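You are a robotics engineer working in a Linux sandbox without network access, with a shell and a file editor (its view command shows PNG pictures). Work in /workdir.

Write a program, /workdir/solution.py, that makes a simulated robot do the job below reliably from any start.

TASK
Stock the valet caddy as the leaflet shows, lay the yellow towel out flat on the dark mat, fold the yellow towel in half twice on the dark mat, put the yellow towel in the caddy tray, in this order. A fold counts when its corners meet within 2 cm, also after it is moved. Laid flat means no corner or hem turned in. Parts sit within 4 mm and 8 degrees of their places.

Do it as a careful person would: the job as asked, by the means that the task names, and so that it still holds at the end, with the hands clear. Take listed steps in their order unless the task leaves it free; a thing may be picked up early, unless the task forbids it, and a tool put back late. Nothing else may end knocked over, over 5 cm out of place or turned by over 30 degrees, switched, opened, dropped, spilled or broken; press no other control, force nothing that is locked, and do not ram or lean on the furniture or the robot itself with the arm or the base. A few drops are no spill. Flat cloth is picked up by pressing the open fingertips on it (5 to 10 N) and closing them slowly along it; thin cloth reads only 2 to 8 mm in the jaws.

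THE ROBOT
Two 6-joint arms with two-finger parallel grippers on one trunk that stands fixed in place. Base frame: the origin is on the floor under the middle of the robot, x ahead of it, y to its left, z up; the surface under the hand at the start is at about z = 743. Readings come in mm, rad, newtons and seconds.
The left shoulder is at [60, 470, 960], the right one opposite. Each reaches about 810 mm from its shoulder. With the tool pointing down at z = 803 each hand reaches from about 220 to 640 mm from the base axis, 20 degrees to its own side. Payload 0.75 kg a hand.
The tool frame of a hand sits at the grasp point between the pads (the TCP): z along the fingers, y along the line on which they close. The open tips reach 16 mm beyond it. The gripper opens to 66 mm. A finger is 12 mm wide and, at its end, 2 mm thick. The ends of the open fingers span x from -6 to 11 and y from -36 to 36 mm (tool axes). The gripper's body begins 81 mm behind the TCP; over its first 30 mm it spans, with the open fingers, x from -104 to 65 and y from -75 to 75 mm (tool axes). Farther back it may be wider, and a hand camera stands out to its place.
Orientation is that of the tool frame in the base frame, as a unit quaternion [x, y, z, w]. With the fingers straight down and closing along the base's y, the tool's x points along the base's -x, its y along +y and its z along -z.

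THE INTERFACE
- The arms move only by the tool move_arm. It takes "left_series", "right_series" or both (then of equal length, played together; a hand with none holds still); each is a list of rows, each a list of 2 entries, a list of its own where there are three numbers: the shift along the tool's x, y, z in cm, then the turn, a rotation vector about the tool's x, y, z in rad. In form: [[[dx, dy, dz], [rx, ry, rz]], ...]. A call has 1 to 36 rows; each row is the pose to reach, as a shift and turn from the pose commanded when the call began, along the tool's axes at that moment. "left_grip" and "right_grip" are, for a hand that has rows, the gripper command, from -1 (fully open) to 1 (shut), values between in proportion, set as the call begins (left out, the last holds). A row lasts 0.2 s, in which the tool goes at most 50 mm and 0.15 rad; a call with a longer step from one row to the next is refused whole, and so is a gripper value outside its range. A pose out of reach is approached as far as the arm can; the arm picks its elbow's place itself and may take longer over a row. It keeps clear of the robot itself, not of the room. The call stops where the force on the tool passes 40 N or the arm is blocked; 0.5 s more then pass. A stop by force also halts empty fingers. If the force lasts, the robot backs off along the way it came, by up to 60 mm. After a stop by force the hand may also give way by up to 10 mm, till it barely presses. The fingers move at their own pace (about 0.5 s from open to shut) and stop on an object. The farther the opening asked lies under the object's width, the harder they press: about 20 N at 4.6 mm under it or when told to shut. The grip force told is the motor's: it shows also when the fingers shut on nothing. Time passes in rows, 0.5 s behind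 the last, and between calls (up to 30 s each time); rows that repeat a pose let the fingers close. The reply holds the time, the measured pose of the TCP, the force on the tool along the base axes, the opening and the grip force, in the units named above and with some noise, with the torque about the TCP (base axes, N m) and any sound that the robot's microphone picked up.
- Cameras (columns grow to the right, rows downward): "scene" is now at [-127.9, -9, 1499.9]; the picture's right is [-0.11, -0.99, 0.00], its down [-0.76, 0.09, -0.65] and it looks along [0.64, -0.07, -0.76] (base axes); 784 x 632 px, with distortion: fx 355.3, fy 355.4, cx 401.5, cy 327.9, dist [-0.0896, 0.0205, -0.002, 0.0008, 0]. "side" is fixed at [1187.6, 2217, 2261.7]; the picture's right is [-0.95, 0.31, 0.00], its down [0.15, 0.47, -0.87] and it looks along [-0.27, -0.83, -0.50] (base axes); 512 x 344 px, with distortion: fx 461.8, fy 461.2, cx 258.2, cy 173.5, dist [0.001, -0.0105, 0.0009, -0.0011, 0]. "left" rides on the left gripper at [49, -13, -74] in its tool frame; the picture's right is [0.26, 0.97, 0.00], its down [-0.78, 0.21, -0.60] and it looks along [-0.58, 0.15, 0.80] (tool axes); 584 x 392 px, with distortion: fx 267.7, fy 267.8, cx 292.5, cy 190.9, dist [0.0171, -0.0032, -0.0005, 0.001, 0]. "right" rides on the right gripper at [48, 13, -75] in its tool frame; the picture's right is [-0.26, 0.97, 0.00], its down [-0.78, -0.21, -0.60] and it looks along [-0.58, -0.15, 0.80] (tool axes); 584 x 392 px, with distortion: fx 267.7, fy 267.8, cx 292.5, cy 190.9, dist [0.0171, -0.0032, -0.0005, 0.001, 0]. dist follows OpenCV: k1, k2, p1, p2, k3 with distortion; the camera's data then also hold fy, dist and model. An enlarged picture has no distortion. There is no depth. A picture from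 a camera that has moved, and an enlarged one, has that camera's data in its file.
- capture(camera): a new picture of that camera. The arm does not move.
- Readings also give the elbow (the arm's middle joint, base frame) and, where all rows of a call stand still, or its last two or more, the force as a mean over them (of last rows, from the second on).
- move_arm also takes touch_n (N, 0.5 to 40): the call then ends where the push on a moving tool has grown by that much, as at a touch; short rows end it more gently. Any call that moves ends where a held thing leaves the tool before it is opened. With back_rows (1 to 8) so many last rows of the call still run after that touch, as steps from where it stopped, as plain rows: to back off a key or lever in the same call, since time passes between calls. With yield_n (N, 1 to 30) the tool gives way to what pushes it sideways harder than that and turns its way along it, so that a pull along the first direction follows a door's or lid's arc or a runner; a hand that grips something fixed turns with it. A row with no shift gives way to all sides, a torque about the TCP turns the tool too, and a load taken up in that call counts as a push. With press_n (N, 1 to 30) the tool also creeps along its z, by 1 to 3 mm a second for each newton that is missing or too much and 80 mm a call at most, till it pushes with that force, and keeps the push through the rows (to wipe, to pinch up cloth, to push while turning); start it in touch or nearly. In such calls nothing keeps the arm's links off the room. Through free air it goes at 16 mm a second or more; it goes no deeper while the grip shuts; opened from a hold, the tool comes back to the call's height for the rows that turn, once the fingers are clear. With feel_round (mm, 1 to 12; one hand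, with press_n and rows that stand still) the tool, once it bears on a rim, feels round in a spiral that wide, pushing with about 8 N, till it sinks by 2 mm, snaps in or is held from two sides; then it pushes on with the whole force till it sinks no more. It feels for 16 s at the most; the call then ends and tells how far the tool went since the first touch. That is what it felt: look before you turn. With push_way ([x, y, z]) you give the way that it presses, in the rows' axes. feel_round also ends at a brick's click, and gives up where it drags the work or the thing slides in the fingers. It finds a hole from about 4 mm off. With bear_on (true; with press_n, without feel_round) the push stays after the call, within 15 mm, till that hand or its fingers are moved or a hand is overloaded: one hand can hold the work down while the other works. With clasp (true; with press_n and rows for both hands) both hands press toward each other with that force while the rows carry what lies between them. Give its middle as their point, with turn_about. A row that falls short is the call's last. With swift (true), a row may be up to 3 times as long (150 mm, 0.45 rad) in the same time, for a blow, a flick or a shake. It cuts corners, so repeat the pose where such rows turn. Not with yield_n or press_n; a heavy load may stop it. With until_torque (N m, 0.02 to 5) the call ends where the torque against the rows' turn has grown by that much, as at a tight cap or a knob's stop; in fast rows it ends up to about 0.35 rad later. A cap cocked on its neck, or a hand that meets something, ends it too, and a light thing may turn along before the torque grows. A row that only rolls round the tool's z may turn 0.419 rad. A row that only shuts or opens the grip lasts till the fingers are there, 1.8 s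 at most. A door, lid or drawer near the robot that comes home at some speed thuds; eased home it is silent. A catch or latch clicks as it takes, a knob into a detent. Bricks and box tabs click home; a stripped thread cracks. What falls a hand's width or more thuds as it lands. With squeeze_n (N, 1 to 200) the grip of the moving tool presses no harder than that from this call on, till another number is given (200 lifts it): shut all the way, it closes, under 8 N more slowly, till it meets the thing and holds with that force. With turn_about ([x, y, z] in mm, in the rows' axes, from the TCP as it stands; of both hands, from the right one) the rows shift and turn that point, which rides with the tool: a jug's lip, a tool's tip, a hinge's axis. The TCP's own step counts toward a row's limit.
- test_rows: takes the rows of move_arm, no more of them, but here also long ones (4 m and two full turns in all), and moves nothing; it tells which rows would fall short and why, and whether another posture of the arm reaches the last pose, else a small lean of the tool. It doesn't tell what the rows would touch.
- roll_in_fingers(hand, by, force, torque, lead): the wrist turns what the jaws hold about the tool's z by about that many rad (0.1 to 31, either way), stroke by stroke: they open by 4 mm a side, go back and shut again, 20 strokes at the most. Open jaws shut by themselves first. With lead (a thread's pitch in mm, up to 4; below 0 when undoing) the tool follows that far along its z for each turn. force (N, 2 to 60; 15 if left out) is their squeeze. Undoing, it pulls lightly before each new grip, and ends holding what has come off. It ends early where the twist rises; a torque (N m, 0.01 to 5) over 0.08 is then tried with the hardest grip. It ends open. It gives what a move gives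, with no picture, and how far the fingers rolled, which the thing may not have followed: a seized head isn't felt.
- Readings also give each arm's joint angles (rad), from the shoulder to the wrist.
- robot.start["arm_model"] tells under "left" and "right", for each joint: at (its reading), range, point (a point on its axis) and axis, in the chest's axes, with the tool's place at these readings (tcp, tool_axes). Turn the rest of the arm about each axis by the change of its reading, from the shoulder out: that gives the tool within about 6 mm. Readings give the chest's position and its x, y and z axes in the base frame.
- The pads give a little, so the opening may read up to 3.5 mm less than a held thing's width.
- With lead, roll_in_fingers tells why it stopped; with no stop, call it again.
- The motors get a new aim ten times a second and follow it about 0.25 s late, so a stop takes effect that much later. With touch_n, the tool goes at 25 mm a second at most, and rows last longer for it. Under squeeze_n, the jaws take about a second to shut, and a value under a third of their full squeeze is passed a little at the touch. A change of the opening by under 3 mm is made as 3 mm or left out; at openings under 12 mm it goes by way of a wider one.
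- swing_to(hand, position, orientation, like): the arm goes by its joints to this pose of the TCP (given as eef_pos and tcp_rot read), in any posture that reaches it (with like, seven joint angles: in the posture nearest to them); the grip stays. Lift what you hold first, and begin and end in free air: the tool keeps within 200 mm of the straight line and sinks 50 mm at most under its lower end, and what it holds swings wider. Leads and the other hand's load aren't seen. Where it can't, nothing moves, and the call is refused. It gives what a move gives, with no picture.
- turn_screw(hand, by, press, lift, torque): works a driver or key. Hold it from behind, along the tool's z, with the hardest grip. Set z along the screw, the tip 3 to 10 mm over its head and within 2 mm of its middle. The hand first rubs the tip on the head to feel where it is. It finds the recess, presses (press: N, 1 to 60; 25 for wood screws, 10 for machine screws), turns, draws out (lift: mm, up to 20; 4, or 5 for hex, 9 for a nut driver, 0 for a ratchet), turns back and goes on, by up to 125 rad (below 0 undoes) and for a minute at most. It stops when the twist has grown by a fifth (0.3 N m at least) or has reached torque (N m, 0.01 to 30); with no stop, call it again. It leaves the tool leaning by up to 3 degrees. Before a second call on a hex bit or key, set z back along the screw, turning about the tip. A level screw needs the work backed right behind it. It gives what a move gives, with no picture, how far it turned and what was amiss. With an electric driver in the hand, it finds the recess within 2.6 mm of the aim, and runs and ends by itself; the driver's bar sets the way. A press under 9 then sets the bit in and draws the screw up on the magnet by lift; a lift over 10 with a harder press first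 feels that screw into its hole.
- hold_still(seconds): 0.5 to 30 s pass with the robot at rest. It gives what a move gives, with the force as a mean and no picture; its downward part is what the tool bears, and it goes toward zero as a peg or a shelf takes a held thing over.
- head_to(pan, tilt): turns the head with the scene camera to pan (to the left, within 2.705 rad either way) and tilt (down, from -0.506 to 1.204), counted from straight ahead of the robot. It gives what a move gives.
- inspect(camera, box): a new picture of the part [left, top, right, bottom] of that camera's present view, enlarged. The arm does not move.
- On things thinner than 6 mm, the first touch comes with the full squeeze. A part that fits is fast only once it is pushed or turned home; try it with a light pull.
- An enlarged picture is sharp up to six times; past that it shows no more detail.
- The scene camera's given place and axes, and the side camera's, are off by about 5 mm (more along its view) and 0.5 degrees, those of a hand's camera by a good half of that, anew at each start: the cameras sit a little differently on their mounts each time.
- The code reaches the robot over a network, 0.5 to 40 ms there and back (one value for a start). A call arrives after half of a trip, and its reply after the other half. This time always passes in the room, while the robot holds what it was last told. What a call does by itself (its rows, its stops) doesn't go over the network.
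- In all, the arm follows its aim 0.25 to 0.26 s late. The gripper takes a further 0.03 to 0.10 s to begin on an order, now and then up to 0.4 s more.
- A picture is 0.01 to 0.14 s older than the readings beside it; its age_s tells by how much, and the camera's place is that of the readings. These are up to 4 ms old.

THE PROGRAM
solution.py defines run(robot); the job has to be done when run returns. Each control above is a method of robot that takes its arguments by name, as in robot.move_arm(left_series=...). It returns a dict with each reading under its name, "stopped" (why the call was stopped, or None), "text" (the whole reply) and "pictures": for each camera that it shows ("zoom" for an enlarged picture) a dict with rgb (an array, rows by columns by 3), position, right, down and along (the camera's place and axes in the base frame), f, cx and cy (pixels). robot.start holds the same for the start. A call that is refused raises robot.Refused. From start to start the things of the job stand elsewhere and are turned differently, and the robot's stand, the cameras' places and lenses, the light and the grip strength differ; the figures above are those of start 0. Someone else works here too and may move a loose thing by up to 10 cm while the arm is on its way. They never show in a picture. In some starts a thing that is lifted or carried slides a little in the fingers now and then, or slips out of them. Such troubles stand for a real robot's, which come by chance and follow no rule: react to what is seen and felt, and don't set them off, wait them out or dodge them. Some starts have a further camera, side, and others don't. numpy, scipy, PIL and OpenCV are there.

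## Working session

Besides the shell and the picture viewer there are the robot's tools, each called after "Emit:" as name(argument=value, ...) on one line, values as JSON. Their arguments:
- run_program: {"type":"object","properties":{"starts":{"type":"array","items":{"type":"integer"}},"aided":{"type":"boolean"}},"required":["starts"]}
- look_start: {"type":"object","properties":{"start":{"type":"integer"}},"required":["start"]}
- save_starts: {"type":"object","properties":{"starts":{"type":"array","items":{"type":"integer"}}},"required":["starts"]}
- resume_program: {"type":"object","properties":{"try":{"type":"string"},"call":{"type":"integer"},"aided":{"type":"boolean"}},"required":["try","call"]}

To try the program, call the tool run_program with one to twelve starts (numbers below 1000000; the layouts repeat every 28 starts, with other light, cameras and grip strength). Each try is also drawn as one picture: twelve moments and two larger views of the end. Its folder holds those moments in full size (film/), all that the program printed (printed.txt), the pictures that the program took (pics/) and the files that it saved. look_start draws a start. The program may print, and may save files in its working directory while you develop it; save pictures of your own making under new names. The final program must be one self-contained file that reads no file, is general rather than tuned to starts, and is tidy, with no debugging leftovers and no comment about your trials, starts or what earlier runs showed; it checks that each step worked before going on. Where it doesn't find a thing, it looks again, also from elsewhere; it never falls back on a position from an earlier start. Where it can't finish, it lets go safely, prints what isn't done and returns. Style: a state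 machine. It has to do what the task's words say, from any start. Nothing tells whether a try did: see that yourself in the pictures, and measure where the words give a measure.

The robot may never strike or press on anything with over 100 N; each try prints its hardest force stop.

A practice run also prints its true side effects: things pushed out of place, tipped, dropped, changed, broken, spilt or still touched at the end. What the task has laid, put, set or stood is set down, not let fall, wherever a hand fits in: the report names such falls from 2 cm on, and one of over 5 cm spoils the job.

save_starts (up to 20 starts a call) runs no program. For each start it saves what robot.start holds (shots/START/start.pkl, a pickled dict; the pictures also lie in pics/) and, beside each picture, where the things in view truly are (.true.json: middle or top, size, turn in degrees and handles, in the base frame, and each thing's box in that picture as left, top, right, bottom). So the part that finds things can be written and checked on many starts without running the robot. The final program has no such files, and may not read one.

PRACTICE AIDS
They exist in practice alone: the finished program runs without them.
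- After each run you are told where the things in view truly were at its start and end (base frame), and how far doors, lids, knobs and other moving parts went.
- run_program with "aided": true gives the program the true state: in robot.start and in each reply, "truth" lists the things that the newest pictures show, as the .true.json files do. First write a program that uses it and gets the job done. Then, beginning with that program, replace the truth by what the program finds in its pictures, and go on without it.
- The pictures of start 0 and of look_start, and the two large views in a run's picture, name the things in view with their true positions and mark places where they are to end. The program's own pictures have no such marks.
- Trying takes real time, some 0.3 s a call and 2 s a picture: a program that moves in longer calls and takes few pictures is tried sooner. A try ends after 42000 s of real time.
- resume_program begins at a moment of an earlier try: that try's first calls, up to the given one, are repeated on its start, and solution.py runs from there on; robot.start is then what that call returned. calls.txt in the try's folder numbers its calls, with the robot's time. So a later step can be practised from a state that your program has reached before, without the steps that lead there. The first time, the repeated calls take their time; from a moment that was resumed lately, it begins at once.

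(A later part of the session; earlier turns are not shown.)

```bash
cd /workdir; ls; wc -l src/*.py; ls runs 2>/dev/null | tail -3
```

```text
dev
exp
pics
runs
shots
solution.py
src
src_044
src_046
src_047
src_048
src_081
src_089
src_094
src_110
src_113
src_114
start0
view
    32 src/00_head.py
   183 src/10_geometry.py
   346 src/20_arm.py
   140 src/30_calibration.py
   293 src/40_kit.py
   239 src/50_handling.py
   253 src/60_towel.py
   286 src/70_cloth.py
   228 src/80_stock.py
   406 src/90_towel_job.py
  2406 total
114_start327
114_start330
114_start332
```

```bash
cd /workdir; cat src/90_towel_job.py
```

```text
EASY_REACH = np.array([428.0, 0.0])         # both hands reach the near and far hem of a towel that lies here
SPREAD_SPOT = np.array([405.0, -50.0])      # and here they reach along its middle, one behind the other
FOLDING = [(190, 170), (146, 110), (118, 92)]    # the fingertips' way: short of the other end, and height
OVERLAP = np.array([0.0, 0.0])              # a corner is laid so far beyond the one under it, as the layers creep
RIDGE_OPENING = 50.0
STACK_HEM = (FAR_RIGHT, NEAR_RIGHT)
ASIDE = 0.52                                # the right hand's tilt that makes room for the left


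class Job(Stocking):
    """The further states, which spread, fold and stow the towel."""

    def __init__(self, robot):
        super().__init__(robot)
        self.towel = None       # its outline as last seen
        self.left_at = None     # where it was last put down
        self.shunned = None     # a point at which it has no corner to be taken
        self.layered = False    # whether its corners may lie on one another
        self.turns = {}         # for each hand that holds a corner, the yaw at which to lay it
        self.lip = False        # whether its far hem was left standing up
        self.inset = HEM_INSET  # how far from its corners that hem was held
        self.spreads = 0        # how often it has been spread since it was opened out

    def free_near(self, spot, room=SIDE / 2 + 92):
        """The point nearest to a spot that leaves some room between itself and the stocked caddy."""
        return np.array([spot[0], max([spot[1]] + [foot[1] + room for _, foot in self.standing()])])

    def on_mat_near(self, spot):
        """The like, for the middle of the towel when it is to lie wholly on the mat."""
        play = MAT_HALF - SIDE / 2 - [9, 12]
        return np.clip(self.free_near(spot), self.mat.origin - play, self.mat.origin + play)

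    def on_mat(self, outline):
        return bool(np.all(np.abs(self.mat.local(outline.border)) < MAT_HALF + 2 * FRINGE))

    def seek_towel(self):
        spots = [self.left_at] * (self.left_at is not None) + list(self.mat.world([[100, 370], [0, 0], [0, -400]]))
        for spot in spots:
            self.towel = scan(self.rig, self.rig.arms, spot, 430 if self.towel else 330)
            if len(self.towel.border):
                self.left_at = self.towel.middle
                return self.towel
        raise Trouble("the towel is not to be seen")

    def find_towel(self):
        """Looks at the towel and decides what it needs next."""
        for arm in self.rig.arms:
            arm.obstacles = self.standing()
        outline, lipped, self.lip = self.seek_towel(), self.lip, False
        towel('scan')  # dev
        if abs(outline.box()[0].yaw) > 0.5 or not outline.measures(WHOLE, 90, 25, 90):
            return State.DRAW_OUT
        if (not lipped and outline.is_flat() and self.on_mat(outline) and abs(outline.box()[0].yaw) < 0.3
                and outline.quad()[:, 0].min() > DECK_X + 58):
            return State.FOLD_ONCE
        if lipped and outline.measures(WHOLE, 32, 12, 24):
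            return State.TURN_BACK
        return State.SPREAD if outline.flaw(*NEAR_HEM) < 40 and self.spreads < 4 else State.DRAW_OUT

    def corner_pinch(self, arm, corner, inward, along, turn, laid_yaw, slide=STILL):
        """The place at which to pinch near a corner, so that the hand has about the laid yaw
        once it has made a turn."""
        way = unit(PINCH_WAY @ [inward, along])
        middle = corner + FLAP * (inward + along) + PINCH_OPENING / 2 * way
        place = pinch_place(arm, middle, way, self.level_at(middle) + 1.5, laid_yaw - turn, stroke=slide)
        return place if place and abs(wrap(place.yaw + turn - laid_yaw)) < 1.2 else None

    def draw_out(self):
        """Hangs the towel from its best corner and draws it out along the bench."""
        rig, (left, right) = self.rig, self.rig.arms
        inner, scale = (self.towel.middle, 40) if self.shunned is None else (self.shunned, 8)
        for corner in sorted(self.towel.corners(), key=lambda corner: corner.flaw - length(corner.point - inner) / scale):
            along, inward = sorted(corner.ways, key=lambda way: way @ across(corner.inward))
            turn = wrap(-math.pi / 4 - bearing(inward))
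            slides = [-45 * along - 25 * inward, -45 * along, -70 * inward] * self.layered + [STILL]
            pinches = ((self.corner_pinch(left, corner.point, inward, along, turn, math.pi / 4 - bearing(PINCH_WAY), slide), slide) for slide in slides)
            place, slide = next(((place, slide) for place, slide in pinches if place), (None, None))
            if place:
                break
        else:
            return self.fetch()
        trace('corner', corner.point, corner.flaw, corner.parts, corner.runs, place.yaw, turn, 'slide', slide)  # dev
        rig.rest(right)
        self.shunned = place.tip[:2]
        if not pinch(rig, left, place, slide):
            raise Trouble("the fingers did not catch the towel")
        drop = math.sqrt(2) * SIDE - 40
        start = np.array([max(self.mat.origin[0] - 120, 325), max(self.mat.origin[1] - 170, -160)])
        yaw = min(place.yaw + turn + 2 * math.pi * np.arange(-1, 2), key=lambda yaw: abs(yaw + 0.7))
        self.left_at, self.shunned, self.spreads = np.array([start[0], 180.0]), None, 0
        lead(rig, {left: [at(place.tip[:2] + 50 * corner.inward, MAT_Z + drop + 25)]}, speed=160)
        lead(rig, {left: [at(start, MAT_Z + drop + 25)]}, {left: yaw}, pause=4)
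        lead(rig, {left: [[start[0], y, MAT_Z + z] for y, z in ((start[1] + 100, drop - 40), (290, 50), (350, 25))]})
        towel('kite')  # dev
        return State.DOUBLE

    def fetch(self):
        """Brings a towel whose corners the left hand does not reach to the middle."""
        rig, outline = self.rig, self.towel
        points = outline.border + 35 * unit(outline.middle - outline.border)
        arm = min(rig.arms, key=lambda arm: length(outline.middle - arm.shoulder[:2]))
        middle = min([outline.middle, *points], key=lambda point: max(length(point - arm.shoulder[:2]), 580))
        rig.rest(rig.other(arm))
        places = [pinch_place(arm, middle, across(heading(yaw)), CLOTH_Z + 8, yaw)
                  for yaw in arm.azimuth(middle) + np.arange(-2.4, 2.5, 0.4)]
        if not pinch(rig, arm, max(filter(None, places), default=None,
                                   key=lambda place: clearance(place, PINCH_OPENING, self.standing()))):
            raise Trouble("the fingers did not catch the towel")
        self.lay_down([arm])
        return State.FIND_TOWEL

    def double(self):
        """Takes the towel's trailing corner with the other hand and lays the towel down
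        doubled, so that a corner next to the first one stands out on top."""
        rig, (left, right) = self.rig, self.rig.arms
        held = left.place.tip[:2]
        outline = glance(rig, right, held - 1.15 * SIDE * LEFTWARD)
        tip = outline.border[length(outline.border - held).argmax()]
        near = outline.border[length(outline.border - tip) < 80]
        inward = unit(unit(near - tip).sum(0))
        trace('tip', tip, length(tip - held), inward, [(c.point, c.flaw, c.runs) for c in outline.corners()[:1]])  # dev
        self.layered = bool(length(tip - held) < 1.05 * SIDE)
        if self.layered:
            raise Trouble("the towel is not held by a corner")
        for middle, way in ((tip + 56 * inward - 13 * across(inward), inward), (tip + 35 * inward, across(inward))):
            if pinch(rig, right, pinch_place(right, middle, way, self.level_at(middle) + 1.5, 0.3)):
                break
        else:
            raise Trouble("the fingers did not catch the towel")
        drop, width = 0.72 * SIDE, span(rig) - 2
        end = np.array([DECK_X + drop + 125, max(self.mat.origin[1] + 55, -90)])
        track = laying(end, AHEAD, drop, 70.0, 24.0)
        lifted = at(between_hands(rig) - 50 * LEFTWARD, track[0, 2])
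        self.left_at = end - 80 * AHEAD
        lead(rig, abreast(rig, [lifted, track[0] + [45, 10, 0]], width),
             {right: right.place.yaw + wrap(math.pi / 2 - bearing(inward))})
        width = stretch(rig, 365.0)
        lead(rig, abreast(rig, track[:1], width), pause=3)
        towel('hang1')  # dev
        lead(rig, abreast(rig, track[1:], width), speed=110)
        unpinch(rig, {right: -LEFTWARD})
        towel('triangle')  # dev
        return State.TAKE_SECOND

    def take_second(self):
        """Takes the corner next to the one that the left hand holds."""
        rig, (left, right) = self.rig, self.rig.arms
        held = left.place.tip[:2]
        outline = glance(rig, right, held - [0.65 * SIDE, 0.65 * SIDE])
        corners = [corner for corner in outline.corners() if 0.66 < length(corner.point - held) / SIDE < 1.02]
        trace('second', [(c.point, c.flaw, c.runs, length(c.point - held)) for c in corners[:2]])  # dev
        if not corners or corners[0].flaw > 8:
            raise Trouble("no second corner of the towel stands out")
        corner = corners[0]
        along, inward = sorted(corner.ways, key=lambda way: -way @ (held - corner.point))
        turn = -bearing(inward)
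        place = self.corner_pinch(right, corner.point, inward, along, turn, bearing(PINCH_WAY) - math.pi / 2)
        if not pinch(rig, right, place):
            raise Trouble("the fingers did not catch the towel")
        self.turns = {left: left.place.yaw + math.pi / 4, right: place.yaw + turn}
        return State.OPEN_OUT

    def open_out(self):
        """Lifts the towel by the two corners and lays it out toward the robot."""
        rig, middle = self.rig, self.on_mat_near(SPREAD_SPOT)
        depth, inset = FLAP - FRINGE + PINCH_OPENING * PINCH_WAY
        track = laying(middle - (SIDE / 2 - depth) * AHEAD, -AHEAD, SIDE - depth - 3, 60.0, 22.0)
        top, width = track[0, 2], min(span(rig), SIDE - 2 * inset - 5)
        way = unit((rig.left.place.tip - rig.right.place.tip)[:2])
        self.left_at = middle
        lead(rig, abreast(rig, [at(between_hands(rig) + 60 * AHEAD, top)], width, way))
        lead(rig, abreast(rig, [at(middle, top)], width), self.turns)
        width = stretch(rig, SIDE - 2 * inset + 26)
        lead(rig, abreast(rig, track[:1], width), pause=4)
        lead(rig, abreast(rig, track[1:], width), speed=110)
        towel('laid2'); trace('span', span(rig), width); jaws(rig, rig.left); jaws(rig, rig.right)  # dev
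        unpinch(rig, {arm: PINCH_WAY * [-1, arm.side] - 0.15 * AHEAD for arm in rig.arms})
        return State.FIND_TOWEL

    def turn_over(self, hem, depth, layers, middle):
        """Takes a hem with one fingertip of each hand standing so deep within it, on so many
        layers, and lays the towel out around a middle with that hem on the other side. Returns
        where the fingertips are to let go."""
        rig, way, places = self.rig, AHEAD if hem == NEAR_HEM else -AHEAD, {}
        corners, inward = self.towel.hem(*hem)
        sweep, grasp = np.sign(depth) * inward, abs(depth)
        for arm, corner, other in zip(rig.arms, corners, corners[::-1]):
            held = corner + (FRINGE + depth) * inward + self.inset * unit(other - corner)
            places[arm] = scoop_place(arm, held, sweep, self.level_at(held), layers, -arm.side * math.pi / 2)
        hover(rig, places, SCOOP_OPENING)
        for arm, place in places.items():
            scoop(rig, arm, place, sweep)
            if not has_cloth(arm):
                raise Trouble("the fingers did not catch the towel's hem")
        self.left_at = middle
        track = laying(middle + (SIDE / 2 - grasp) * way, way, SIDE - grasp, 50.0, 10.0)
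        width = hoist(rig, inward, at([EASY_REACH[0], middle[1]], track[0, 2]), wrap(bearing(way) - bearing(inward)))
        if hem == FAR_HEM:
            width = stretch(rig, SIDE - self.inset)
        lead(rig, abreast(rig, track[:1], width), pause=4)
        lead(rig, abreast(rig, track[1:], width), speed=110)
        towel('laid')  # dev
        return abreast(rig, at(track[-1], CLOTH_Z + 5), width)

    def spread(self):
        """Turns the towel over by its near hem, so that what was tucked under comes to lie on top.
        The scooped hem keeps a crease and is left standing up as a lip."""
        self.spreads += 1
        self.inset = 22.0 + min(self.towel.raggedness(NEAR_HEM, 60) / 2, 18)
        unroll(self.rig, self.turn_over(NEAR_HEM, HEM_GRASP, 1, self.free_near(EASY_REACH - 15 * AHEAD)), AHEAD)
        self.lip = True
        return State.FIND_TOWEL

    def turn_back(self):
        """Turns the towel over onto the mat by the lip, which bends the crease out of it."""
        self.turn_over(FAR_HEM, -8.0, 0, self.on_mat_near(EASY_REACH))
        let_lie(self.rig, dict.fromkeys(self.rig.arms, -AHEAD), 20.0)
        return State.FIND_TOWEL

    def ridge_places(self, middles, way):
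        """For each hand, the place at which its fingertips close along a way on a point."""
        return {arm: pinch_place(arm, middle, way, CLOTH_Z, -math.pi / 2) for arm, middle in zip(self.rig.arms, middles)}

    def midway(self, arm, guess, way):
        """The point near a guess that a hovering hand sees halfway between two hems."""
        edges = Frame(guess, bearing(way)).local(Outline([self.rig.look(arm)], guess, 250).edge_points())
        hems = [edges[(side * edges[:, 0] > 120) & (np.abs(edges[:, 1]) < 40), 0] for side in (1, -1)]
        trace('ERR midway', guess, [len(h) for h in hems], [np.median(h) for h in hems if len(h)])  # dev
        return guess + sum(map(np.median, hems)) / 2 * way if min(map(len, hems)) > 10 else guess

    def fold_once(self):
        """Pinches the towel up along its middle, so that its halves fall together, and lays it
        down with its ends near and far and its open side to the left."""
        rig, corners = self.rig, self.towel.quad()
        sides = corners[:2].mean(0), corners[2:].mean(0)
        line = unit(sides[0] - sides[1])
        middles = [side - arm.side * 55 * line for arm, side in zip(rig.arms, sides)]
        hover(rig, self.ridge_places(middles, across(line)), 0.0, 125.0)
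        middles = [self.midway(arm, middle, across(line)) for arm, middle in zip(rig.arms, middles)]
        c = towel('before'); self.before = c; trace('ERR true', np.mean(middles, 0) - c[:, :2].mean(0), corners.mean(0) - c[:, :2].mean(0), middles)  # dev
        pinch_together(rig, self.ridge_places(middles, across(line)), RIDGE_OPENING)
        end = self.free_near([max(DECK_X + 100, self.mat.origin[0] - MAT_HALF[0] + 32) + SIDE / 2, -105], 152.0)
        track = skimming(end, -LEFTWARD, SIDE / 2 - 14)
        self.left_at, self.shunned, self.layered = end + SIDE / 6 * LEFTWARD, end, True
        width = hoist(rig, STILL, track[0] - [0, 60, 0], wrap(math.pi - bearing(line)), {rig.left: 0.25})
        towel('hung'); trace('ERR end', end, rig.left.place.tip, rig.right.place.tip); jaws(rig, rig.left); jaws(rig, rig.right)  # dev
        lead(rig, abreast(rig, track, width, -AHEAD), speed=80)
        towel('fold1')  # dev
        let_lie(rig, dict.fromkeys(rig.arms, -LEFTWARD))
        self.withdraw()
        even = self.seek_towel().measures(np.tile([WHOLE, HALF], 2), 35, 25, 35)
        trace('FOLD turned', fold_dist(towel('turned'))); even and match(self)  # dev
        if not even:
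            raise Trouble("the first fold is not even")
        return State.FOLD_AGAIN

    def take_end(self):
        """Scoops up both layers of the folded towel's near end; returns how far each hand holds it
        from its corner, inward and to the left."""
        rig, (left, right), offsets = self.rig, self.rig.arms, {}
        corners, inward = self.towel.hem(*NEAR_HEM)
        corners = dict(zip(rig.arms, corners))

        def place(arm, attempt=0):
            inset, tilt, more_dip = (-24, 0.0, 0.0) if arm is left else (20, ASIDE, 0.05)
            grasp = END_GRASP + 4 * attempt
            held = corners[arm] + (FRINGE + grasp) * inward + inset * across(inward)
            return scoop_place(arm, held, inward, MAT_Z, 2, math.pi / 2, tilt, grasp, more_dip + 0.03 * attempt)

        hover(rig, {arm: place(arm) for arm in rig.arms}, SCOOP_OPENING)
        for arm, least in ((left, 2.3), (right, 1.2)):
            for attempt in range(3):
                held = scoop(rig, arm, place(arm, attempt), inward, END_GRASP + 4 * attempt)
                trace('ERR scooped', arm.name, arm.width)  # dev
                if has_cloth(arm) and arm.width > least:
                    break
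            if not has_cloth(arm):
                raise Trouble("the fingers did not catch the towel's end")
            offsets[arm] = Frame(corners[arm], bearing(inward)).local(held)
        return offsets

    def fold_again(self):
        """Lifts the near end and draws it back till the far one is in easy reach; then lays it on that one."""
        rig, (left, right), slide = self.rig, self.rig.arms, 95.0
        way = unit(np.array([1, -1, -1, 1]) @ self.towel.quad())
        offsets = self.take_end()
        width, line = 0.99 * span(rig), unit((left.place.tip - right.place.tip)[:2])
        far_end = Frame(between_hands(rig) + (SIDE - END_GRASP - slide) * way, bearing(way))
        track = [at(far_end.world([-back, 0]), MAT_Z + height) for back, height in [(SIDE - END_GRASP - slide - 10, 70)] + FOLDING]
        self.left_at, self.shunned = far_end.world([-SIDE / 4, 0]), far_end.world([-SIDE / 2, -SIDE / 4])
        towel('held'); trace('ERR held', *offsets.values(), [arm.width for arm in rig.arms])  # dev
        lead(rig, abreast(rig, track[:2], width, line), tilts={right: ASIDE}, speed=90, pause=2)
        towel('pulled')  # dev
        guess = far_end.world([25, width / 2 - offsets[left][1]])
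        for tilt, stops in ((-0.22, track[2:]), (-0.36, [track[-1] + at(15 * across(way), 0.0)])):
            lead(rig, abreast(rig, stops, width, line), tilts={left: tilt, right: ASIDE}, speed=90, pause=3)
            view = rig.look(left)
            under = Outline([view], guess, 200).corner_near(guess, [-way, -across(way)])
            keep('lower', view, guess=guess, side=1); trace('ERR lower', guess, under)  # dev
            if under is not None:
                break
        else:
            raise Trouble("the towel's far end is not to be seen")
        spot = Frame(under, far_end.yaw).world(offsets[left] * [-1, 1] + OVERLAP)
        ends = {arm: at(spot + shift, MAT_Z + 4 * LAYER + 7)
                for arm, shift in ((left, 0), (right, (offsets[left] - offsets[right])[0] * way - width * across(way)))}
        lead(rig, {arm: [end + at(-75 * way, 58.0), end + at(-45 * way, 30.0), end + 6 * UP] for arm, end in ends.items()},
             dict.fromkeys(ends, math.pi / 2 + far_end.yaw), {right: ASIDE}, speed=70, pause=2)
        for _ in range(2):
            rig.go({arm: arm.place.with_tip(end) for arm, end in ends.items()}, speed=30, pause=2)
        towel('placed'); trace('ERR tips', *[arm.place.tip - end for arm, end in ends.items()])  # dev
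        let_lie(rig, dict.fromkeys(ends, way))
        self.withdraw()
        if not self.seek_towel().measures(HALF, 35, 35, 40):
            raise Trouble("the second fold is not even")
        trace('FRAME', self.towel.box()[0].yaw); trace('FOLD rough', fold_dist(towel('rough')))  # dev
        rig.rest(right)
        smooth(rig, left, self.towel.quad()[FAR_LEFT], unit(2 * way + across(way)), MAT_Z + 4 * LAYER)
        even = self.seek_towel().measures(HALF, 30, 25, 30)
        trace('FRAME', self.towel.box()[0].yaw); trace('FOLD2', fold_dist(towel('fold2'))); examine(self, self.rig.left, 'mat')  # dev
        if not even:
            raise Trouble("the second fold is not even")
        return State.STOW

    def withdraw(self):
        """Raises both hands and parts them."""
        self.rig.go({arm: arm.within_reach(arm.place.at_height(HOVER_Z).shifted([-20, 90 * arm.side, 0]))
                     for arm in self.rig.arms})

    def stowings(self, packet, held, grip):
        """The ways to draw the folded towel over a rim squarely into the tray, the best first: the
        hand's last place and the way in which it goes there."""
        arm = self.rig.right
        for quarters in (3, 2, 1):
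            laid = Frame(self.caddy.world(TRAY_MIDDLE), self.caddy.yaw + quarters * math.pi / 2)
            end, way = laid.world(packet.local(held) - [0, 4]), -across(heading(laid.yaw))
            yaw = arm.azimuth(end) + wrap(grip.yaw + laid.yaw - packet.yaw - arm.azimuth(end))
            last = Place(np.zeros(3), yaw, grip.tilt * heading(yaw)).with_tip(at(end, TRAY_Z + 14))
            if (arm.reaches(last, last.shifted(at(25 * way, 30.0))) and abs(yaw - arm.azimuth(end)) < 2.4
                    and min(clearance(place, SCOOP_OPENING, arm.obstacles) for place in (last, last.shifted(at(10 * way, 20.0)))) > 5):
                trace('LAID', laid.yaw - packet.yaw + self.towel.box()[0].yaw, quarters)  # dev
                yield last, way

    def stow(self):
        """Takes the folded towel by its closed edge and draws it over the rim into the tray."""
        rig, arm = self.rig, self.rig.right
        rig.rest(rig.left)
        rehearse(self)  # dev
        self.locate_caddy()
        corners, inward = self.towel.hem(*STACK_HEM)
        packet = Frame(self.towel.quad().mean(0), bearing(inward) - math.pi / 2)
        held = np.mean(corners, 0) + (FRINGE + STACK_GRASP) * inward
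        place = scoop_place(arm, held, inward, MAT_Z, 4, arm.azimuth(held), grasp=STACK_GRASP)
        last, way = next(self.stowings(packet, held, place) if place else iter(()), (None, None))
        if last is None:
            raise Trouble("the folded towel or the tray is out of reach")
        held = scoop(rig, arm, place, inward, STACK_GRASP)
        if not has_cloth(arm):
            raise Trouble("the fingers did not catch the folded towel")
        trace('FOLD held', fold_dist(towel('held3')), arm.width, place.tilt)  # dev
        drop, tilts = SIDE / 2 - STACK_GRASP, {arm: place.tilt}
        track = over_rim(last.tip[:2], way, drop)
        high = HOLE_Z + BOTTLE.height + drop + 45
        self.left_at, self.shunned = self.caddy.world(TRAY_MIDDLE), track[-1, :2]
        lead(rig, {arm: [at(held + 20 * inward, MAT_Z + 0.5 * drop), at(held + 0.6 * drop * inward, MAT_Z + drop),
                         at(held + 0.6 * drop * inward, high)]}, tilts=tilts, speed=90)
        lead(rig, {arm: [at(track[0], high)]}, {arm: last.yaw}, tilts, speed=100)
        lead(rig, {arm: track[:1]}, tilts=tilts, pause=3)
        lead(rig, {arm: track[1:]}, tilts=tilts, speed=70)
        trace('FOLD in', fold_dist(towel('in'))); jaws(rig, arm)  # dev
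        let_lie(rig, {arm: way})
        return State.CHECK_TRAY

    def check_tray(self):
        rig = self.rig
        self.towel = scan(rig, [rig.right], self.left_at, 330)
        c = towel('tray'); trace('TRAY', self.caddy.local(self.towel.middle) - TRAY_MIDDLE, fold_dist(c)); examine(self, rig.right, 'tray'); tidy(self)  # dev
        if not self.towel.measures(HALF, 45, 35, 50):
            raise Trouble("the towel does not lie folded in the tray")
        rig.rest(rig.right)
        return State.DONE

    def lay_down(self, holders):
        """Puts down the towel, however it hangs from the hands, where both reach it."""
        rig = self.rig
        if len(holders) == 2 and span(rig) < 200:
            rig.stay([holders.pop()], 3, opening=SCOOP_OPENING)
        for arm in set(rig.arms) - set(holders):
            rig.rest(arm)
        drop = SIDE if len(holders) == 2 else 1.3 * SIDE
        yaws = {arm: np.clip(arm.place.yaw, *arm.azimuth(EASY_REACH) + np.array([-2.0, 2.0])) for arm in holders}
        width = min(span(rig), SIDE - 2 * HEM_INSET) * (len(holders) - 1)
        track = np.array([at(EASY_REACH + [x, 0], MAT_Z + z) for x, z in ((170, drop + 30), (150, 0.8 * drop), (-110, 15))])
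        self.left_at, self.shunned = EASY_REACH, track[-1, :2]
        lead(rig, {arm: [at(arm.place.tip, track[0, 2]), *abreast(rig, track, width)[arm]] for arm in holders}, yaws)
        let_lie(rig, {arm: -AHEAD for arm in holders})

    def let_go(self):
        """Puts down whatever the hands hold."""
        super().let_go()
        holders = [arm for arm in self.rig.arms if has_cloth(arm)]
        if any(arm.place.tip[2] > MAT_Z + 45 for arm in holders):
            self.lay_down(holders)
        elif holders:
            self.shunned = holders[0].place.tip[:2]
            let_lie(self.rig, {arm: STILL for arm in holders})
```

```bash
cd /workdir; cat src/70_cloth.py
```

```text
# ---------------------------------------------------------------- handling the towel

PINCH_OPENING = 44.0
SCOOP_OPENING = 38.0
PINCH_WAY = heading(math.pi / 2)    # a corner pinch closes this way: inward, and along the hem that will be held
FLAP = 17.0             # the cloth that it leaves beyond its outer fingertip
HEM_GRASP = 26.0        # so much of a hem is between the fingers that have scooped it up
HEM_INSET = 26.0        # and so far from its corner
END_GRASP = 29.0        # so much of the folded towel
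STACK_GRASP = 48.0      # and of the twice folded one
LAYER = 1.9             # the cloth's thickness
DIPS = {0: -0.12, 1: 0.033, 2: 0.135, 4: 0.2}       # a hand's lean with one fingertip on so many layers
PRESS = 6.0             # newtons
CREEP = 2.0             # a hand lands this much farther from its shoulder than it came down
TRAIL = 9.0             # a pressing hand ends a slide this far short
STILL = np.zeros(2)
AHEAD, LEFTWARD = np.eye(2)


def pinch_place(arm, middle, way, level, yaw, tilt=0.0, stroke=STILL, dip=0.0):
    """The place, with a yaw near the one given, at which the fingertips close along about a way
    on a point, and from which they can make a stroke. The hand leans along its heading by the
    tilt, or more, and along the way by the dip. None if out of reach."""
    azimuth = arm.azimuth(middle)
    yaws = azimuth + wrap(bearing(way) + np.array([0.5, -0.5]) * math.pi - azimuth)
    leans = sorted(np.arange(tilt or -0.35, 0.76, 0.05), key=abs)
    for square in sorted(yaws, key=lambda other: abs(wrap(other - yaw))):
        outward = np.sign(math.cos(square - azimuth))
        for askew, lean in itertools.product((0.0, 0.15, -0.15, 0.3, -0.3, 0.45, -0.45, 0.6, -0.6), leans):
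            ahead = heading(square + askew)
            place = Place(np.zeros(3), square + askew, outward * lean * ahead + dip * (way @ across(ahead)) * across(ahead))
            place = standing_on(place, at(middle, level))
            ends = [place, place.shifted(at(stroke, 0.0))]
            if (all(clearance(end, PINCH_OPENING, arm.obstacles) > 7 for end in ends)
                    and arm.reaches(*ends, place.shifted(at(6 * heading(azimuth), 25.0)))):
                return place
    return None


def standing_on(place, point):
    """A place shifted so that the fingertips stand on a point with their lower corners."""
    return place.with_tip(point + 8 * abs(place.axes[2, 0]) * UP)


def land(rig, arm):
    """Presses the fingertips down until they sink no more."""
    for _ in range(4):
        before = arm.place.tip[2]
        rig.press({arm: STILL}, PRESS, rows=6)
        trace('  pressed', arm.place.tip, arm.force)  # dev
        if arm.force[2] > 5 and (arm.place.tip[2] > before - 0.7 or arm.place.tip[2] < CLOTH_Z + 1):
            return


def hover(rig, places, opening, height=55.0):
    """Brings the hands over their places, unless they are there."""
    if not all(places.values()):
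        raise Trouble("the towel is out of reach")
    if all(length(arm.place.tip[:2] - place.tip[:2]) < 25 and abs(arm.place.yaw - place.yaw) < 0.3 for arm, place in places.items()):
        return
    for arm in list(places) * (len(places) - 1):
        rig.rest(arm)
    rig.go({arm: [arm.within_reach(stop) for stop in (arm.place.at_height(max(arm.place.point[2], HOVER_Z)),
                                                      place.at_height(HOVER_Z), place.shifted(height * UP))]
            for arm, place in places.items()}, opening=opening, pause=1)


def press_down(rig, arm, place, opening):
    """Brings the fingertips down on a place until they press there."""
    hover(rig, {arm: place}, opening)
    place = place.shifted(at(-CREEP * heading(arm.azimuth(place.tip)), 0.0))
    rig.go({arm: place.shifted(32 * UP)}, speed=60, opening=opening, pause=2)
    for height in (20, 10, 3):
        if arm.place.tip[2] > place.tip[2] + height + 3:
            rig.move({arm: arm.place.with_tip(place.tip + height * UP)}, speed=40, pause=2)
        trace('  down', arm.place.tip - place.tip, (arm.place.lean - place.lean) * 1000)  # dev
    land(rig, arm)


def close_on(rig, arm, sweep=STILL):
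    """Closes the pressing fingertips along the cloth and eases off."""
    rig.press({arm: sweep}, PRESS, rows=7, opening=0.0, squeeze_n=16)
    trace('  pinched', arm.place.tip, arm.width)  # dev
    rig.go({arm: arm.place.shifted(10 * UP)}, speed=50)
    jaws(rig, arm)  # dev


def has_cloth(arm):
    return 0.9 < arm.width < 20


def pinch(rig, arm, place, slide=STILL):
    """Pinches up the top layer of cloth, which it may first slide off those under it; tells
    whether it was caught."""
    press_down(rig, arm, place, PINCH_OPENING)
    if slide.any():
        rig.press({arm: slide + TRAIL * unit(slide)}, PRESS, rows=10)
    close_on(rig, arm)
    return has_cloth(arm)


def pinch_together(rig, places, opening):
    """Pinches the cloth up with both hands at once."""
    hover(rig, places, opening)
    for arm, place in places.items():
        press_down(rig, arm, place, opening)
    rig.press(dict.fromkeys(places, STILL), PRESS + 2, rows=4)
    trace('ERR landed', *[a.place.tip - p.tip for a, p in places.items()])  # dev
    rig.press(dict.fromkeys(places, STILL), PRESS + 2, rows=9, opening=0.0, squeeze_n=20)
    trace('ERR shut', *[a.place.tip - p.tip for a, p in places.items()], [a.width for a in places])  # dev
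    if not all(map(has_cloth, places)):
        rig.press(dict.fromkeys(places, STILL), PRESS, rows=5, opening=opening)
        lift_off(rig, places)
        raise Trouble("the fingers did not catch the towel")


def scoop_place(arm, held, inward, level, layers, yaw, tilt=0.0, grasp=HEM_GRASP, more_dip=0.0):
    """The place at which one fingertip stands on some layers of cloth and the other beside them."""
    middle = held - (grasp + SCOOP_OPENING - HEM_GRASP) / 2 * inward
    return pinch_place(arm, middle, inward, level + layers * LAYER / 2, yaw, tilt, held - middle,
                       dip=DIPS[layers] + more_dip)


def scoop(rig, arm, place, inward, grasp=HEM_GRASP):
    """Holds the cloth down with one fingertip while the other sweeps its edge up against it;
    returns the point that was held down."""
    press_down(rig, arm, place, grasp + SCOOP_OPENING - HEM_GRASP)
    way = unit(arm.place.axes[:2, 1] * (arm.place.axes[:2, 1] @ inward))
    held = arm.place.tip[:2] + arm.width / 2 * way
    close_on(rig, arm, (arm.width / 2 + 4) * way)
    trace('  scooped', held, arm.place.tip[:2] - held, arm.width)  # dev
    return held


def lift_off(rig, arms):
    rig.move({arm: arm.within_reach(arm.place.shifted(60 * UP)) for arm in arms}, speed=70)


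def drag(rig, arm, point, shift, level):
    """Presses the fingertips on the top layer and draws it along by a shift."""
    press_down(rig, arm, pinch_place(arm, point, across(heading(arm.azimuth(point))), level, arm.azimuth(point), stroke=shift), 0.0)
    goal = arm.place.tip[:2] + shift
    for lag in (4, 2, 2, 2):
        rest = goal - arm.place.tip[:2]
        if rest @ unit(shift) < 2:
            break
        rig.press({arm: rest + lag * unit(rest)}, PRESS, rows=5)
        trace('  drag', shift, goal - arm.place.tip[:2])  # dev
    towel('dragged'); keep('pressing', rig.look(arm), tip=arm.place.tip)  # dev
    lift_off(rig, [arm])


def smooth(rig, arm, corner, outward, level):
    """Strokes a corner flat: one fingertip holds the cloth down while the other slides out over it."""
    stroke = (FULL_OPENING / 2 + TRAIL) * outward
    place = pinch_place(arm, corner - FULL_OPENING * outward, outward, level, arm.azimuth(corner), stroke=stroke, dip=0.04)
    press_down(rig, arm, place, 0.0)
    for opening in np.linspace(0, FULL_OPENING, 6)[1:]:
        rig.press({arm: stroke / 5}, PRESS, rows=3, opening=opening)
        trace('  smooth', arm.place.tip - at(corner, 0.0), arm.width, arm.force)  # dev
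    lift_off(rig, [arm])


def lead(rig, tracks, yaws=None, tilts=None, speed=130.0, pause=1):
    """Takes the fingertips that hold the towel through points, turning the hands evenly to
    their last yaws and tilts, and leaning them further only where their reach asks it."""
    tracks = {arm: np.vstack([arm.place.tip, points]) for arm, points in tracks.items()}
    legs = np.max([length(np.diff(points, axis=0)) for points in tracks.values()], 0) + 1e-3
    marks = np.r_[0, np.cumsum(legs)]
    stops = np.concatenate([np.linspace(a, b, math.ceil((b - a) / (0.2 * speed)) + 1)[1:]
                            for a, b in zip(marks, marks[1:])])
    paths = {arm: [] for arm in tracks}
    for arm, points in tracks.items():
        start, tilt = arm.place, (tilts or {}).get(arm, 0.0)
        turn, extra = (yaws or {}).get(arm, start.yaw) - start.yaw, start.lean - tilt * heading(start.yaw)
        for share in stops / marks[-1]:
            tip = np.array([np.interp(share * marks[-1], marks, column) for column in points.T])
            yaw = start.yaw + share * turn
            place = Place(tip, yaw, tilt * heading(yaw) + (1 - share) * extra).with_tip(tip)
            paths[arm].append(arm.within_reach(place).with_tip(tip))
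        if min(clearance(place, arm.width, arm.obstacles) for place in paths[arm]) < -3:
            raise Trouble(f"the {arm.name} hand has no room")
    rig.go(paths, speed=1.5 * speed, pause=pause)
    if any(arm.width < 0.5 for arm in tracks):
        raise Trouble("the towel slipped out of the fingers")


def unpinch(rig, outwards):
    """Lands the pinches, which hang low over the bench, backward so that their flaps trail
    outward; then opens the pressing fingers, which draws the pinched loops flat again."""
    paths = {}
    for arm, way in outwards.items():
        here = arm.place
        spot = here.tip[:2] - 12 * way
        place = pinch_place(arm, spot, across(heading(here.yaw)), CLOTH_Z + 6, here.yaw, stroke=40 * way)
        paths[arm] = place if place and abs(place.yaw - here.yaw) < 1 else here.with_tip(at(spot, CLOTH_Z + 6))
    rig.go(paths, speed=50, pause=1)
    for arm in outwards:
        land(rig, arm)
    for opening in np.linspace(0, PINCH_OPENING + 6, 4):
        slide = PINCH_OPENING / 6 + 2 if opening else 18
        rig.press({arm: slide * way for arm, way in outwards.items()}, PRESS, rows=4, opening=opening)
        trace('  unpinch', *[arm.place.tip for arm in outwards])  # dev
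    lift_off(rig, outwards)


def let_lie(rig, outwards, opening=SCOOP_OPENING):
    """Opens the hands and draws each up and outward off the towel."""
    rig.stay(list(outwards), 3, opening=opening)
    rig.go({arm: arm.within_reach(arm.place.shifted(at(20 * way, 45.0))) for arm, way in outwards.items()}, speed=60)


def unroll(rig, ends, way):
    """Lets go of a hem that is laid last, and brushes its curl out along the way."""
    stroke = at((HEM_GRASP + 9) * way, 0.0)
    places = {arm: arm.within_reach(arm.place.with_tip(end + stroke)) for arm, end in ends.items()}
    for share in (0.0, 0.0, 0.3, 0.65, 1.0):
        if share == 0.3:
            rig.stay(list(ends), 3, opening=18.0)
        rig.go({arm: places[arm].with_tip(end + share * stroke) for arm, end in ends.items()}, speed=35, pause=1)
    lift_off(rig, ends)


def span(rig):
    return float(length(rig.left.place.tip - rig.right.place.tip))


def between_hands(rig):
    return (rig.left.place.tip[:2] + rig.right.place.tip[:2]) / 2


def abreast(rig, middles, width, way=LEFTWARD):
    """Tracks for both hands, a width apart about the middles, the left one along the way."""
    return {arm: np.asarray(middles) + arm.side * width / 2 * at(way, 0.0) for arm in rig.arms}


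def hoist(rig, inward, goal, turn, tilts=None):
    """Lifts a hem that both hands hold till the towel hangs free, and turns it on the way to
    a point; returns how far apart the hands are."""
    width, way = span(rig) - 1, bearing(rig.left.place.tip - rig.right.place.tip)
    lifted = at(between_hands(rig) + 50 * inward, goal[2])
    lead(rig, abreast(rig, [lifted], width, heading(way)), tilts=tilts, speed=110)
    shares = np.linspace(0, 1, 7)[1:]
    lead(rig, abreast(rig, lifted + shares[:, None] * (goal - lifted), width, heading(way + shares * turn)),
         {arm: arm.place.yaw + turn for arm in rig.arms}, tilts, speed=100, pause=3)
    return width


def stretch(rig, most):
    """Draws the right hand away from the left till the towel between them is just taut."""
    left, right = rig.arms
    way, pulls = unit(right.place.tip - left.place.tip), []
    while span(rig) < most:
        rig.go({right: right.within_reach(right.place.shifted(8 * way))}, speed=40, pause=1)
        pulls.append((left.force - right.force) @ way / 2)
        trace('  stretch', span(rig), pulls[-1])  # dev
        if pulls[-1] > min(pulls) + 3.0:
            break
    return span(rig) - 6


def laying(end, way, drop, slide, last_height):
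    """The track along a way on which cloth that hangs by the drop below the fingertips is drawn
    out flat, while its low edge trails by the slide."""
    curve = [(0.0, 0.0, 1.0), (0.0, 0.35, 1.0), (0.2, 0.7, 0.85), (0.5, 0.85, 0.68), (0.8, 0.9, 0.41),
             (0.94, 0.95, 0.21), (1.0, 1.0, 0.0)]
    track = np.array([at(end - ((1 - a) * drop + (1 - b) * slide) * way, MAT_Z + max(c * drop, last_height))
                      for a, b, c in curve])
    track[0, 2] += 35
    track[:, 0] = track[:, 0].clip(DECK_X + 62, min(640, 745 + end[1]))
    return track


def skimming(end, way, drop):
    """The like for cloth that hangs double: it lands at a shallow slope, so that both hems trail."""
    curve = [(-45, drop + 35), (-45, drop + 12), (65, drop - 28), (0.8 * drop, 0.45 * drop), (drop, 12.0)]
    return np.array([at(end + (run - drop) * way, MAT_Z + height) for run, height in curve])


def over_rim(end, way, drop):
    """The track along a way on which cloth that hangs by the drop is drawn over the tray's rim."""
    arc = (drop - 25) * heading(np.radians([65, 40, 15]))
    return np.array([at(end + (run - drop - 18) * way, RIM_Z + height)
                     for run, height in [(-50, drop - 3), (-5, drop - 12), *arc, (drop - 5, 5), (drop + 18, -7)]])
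```

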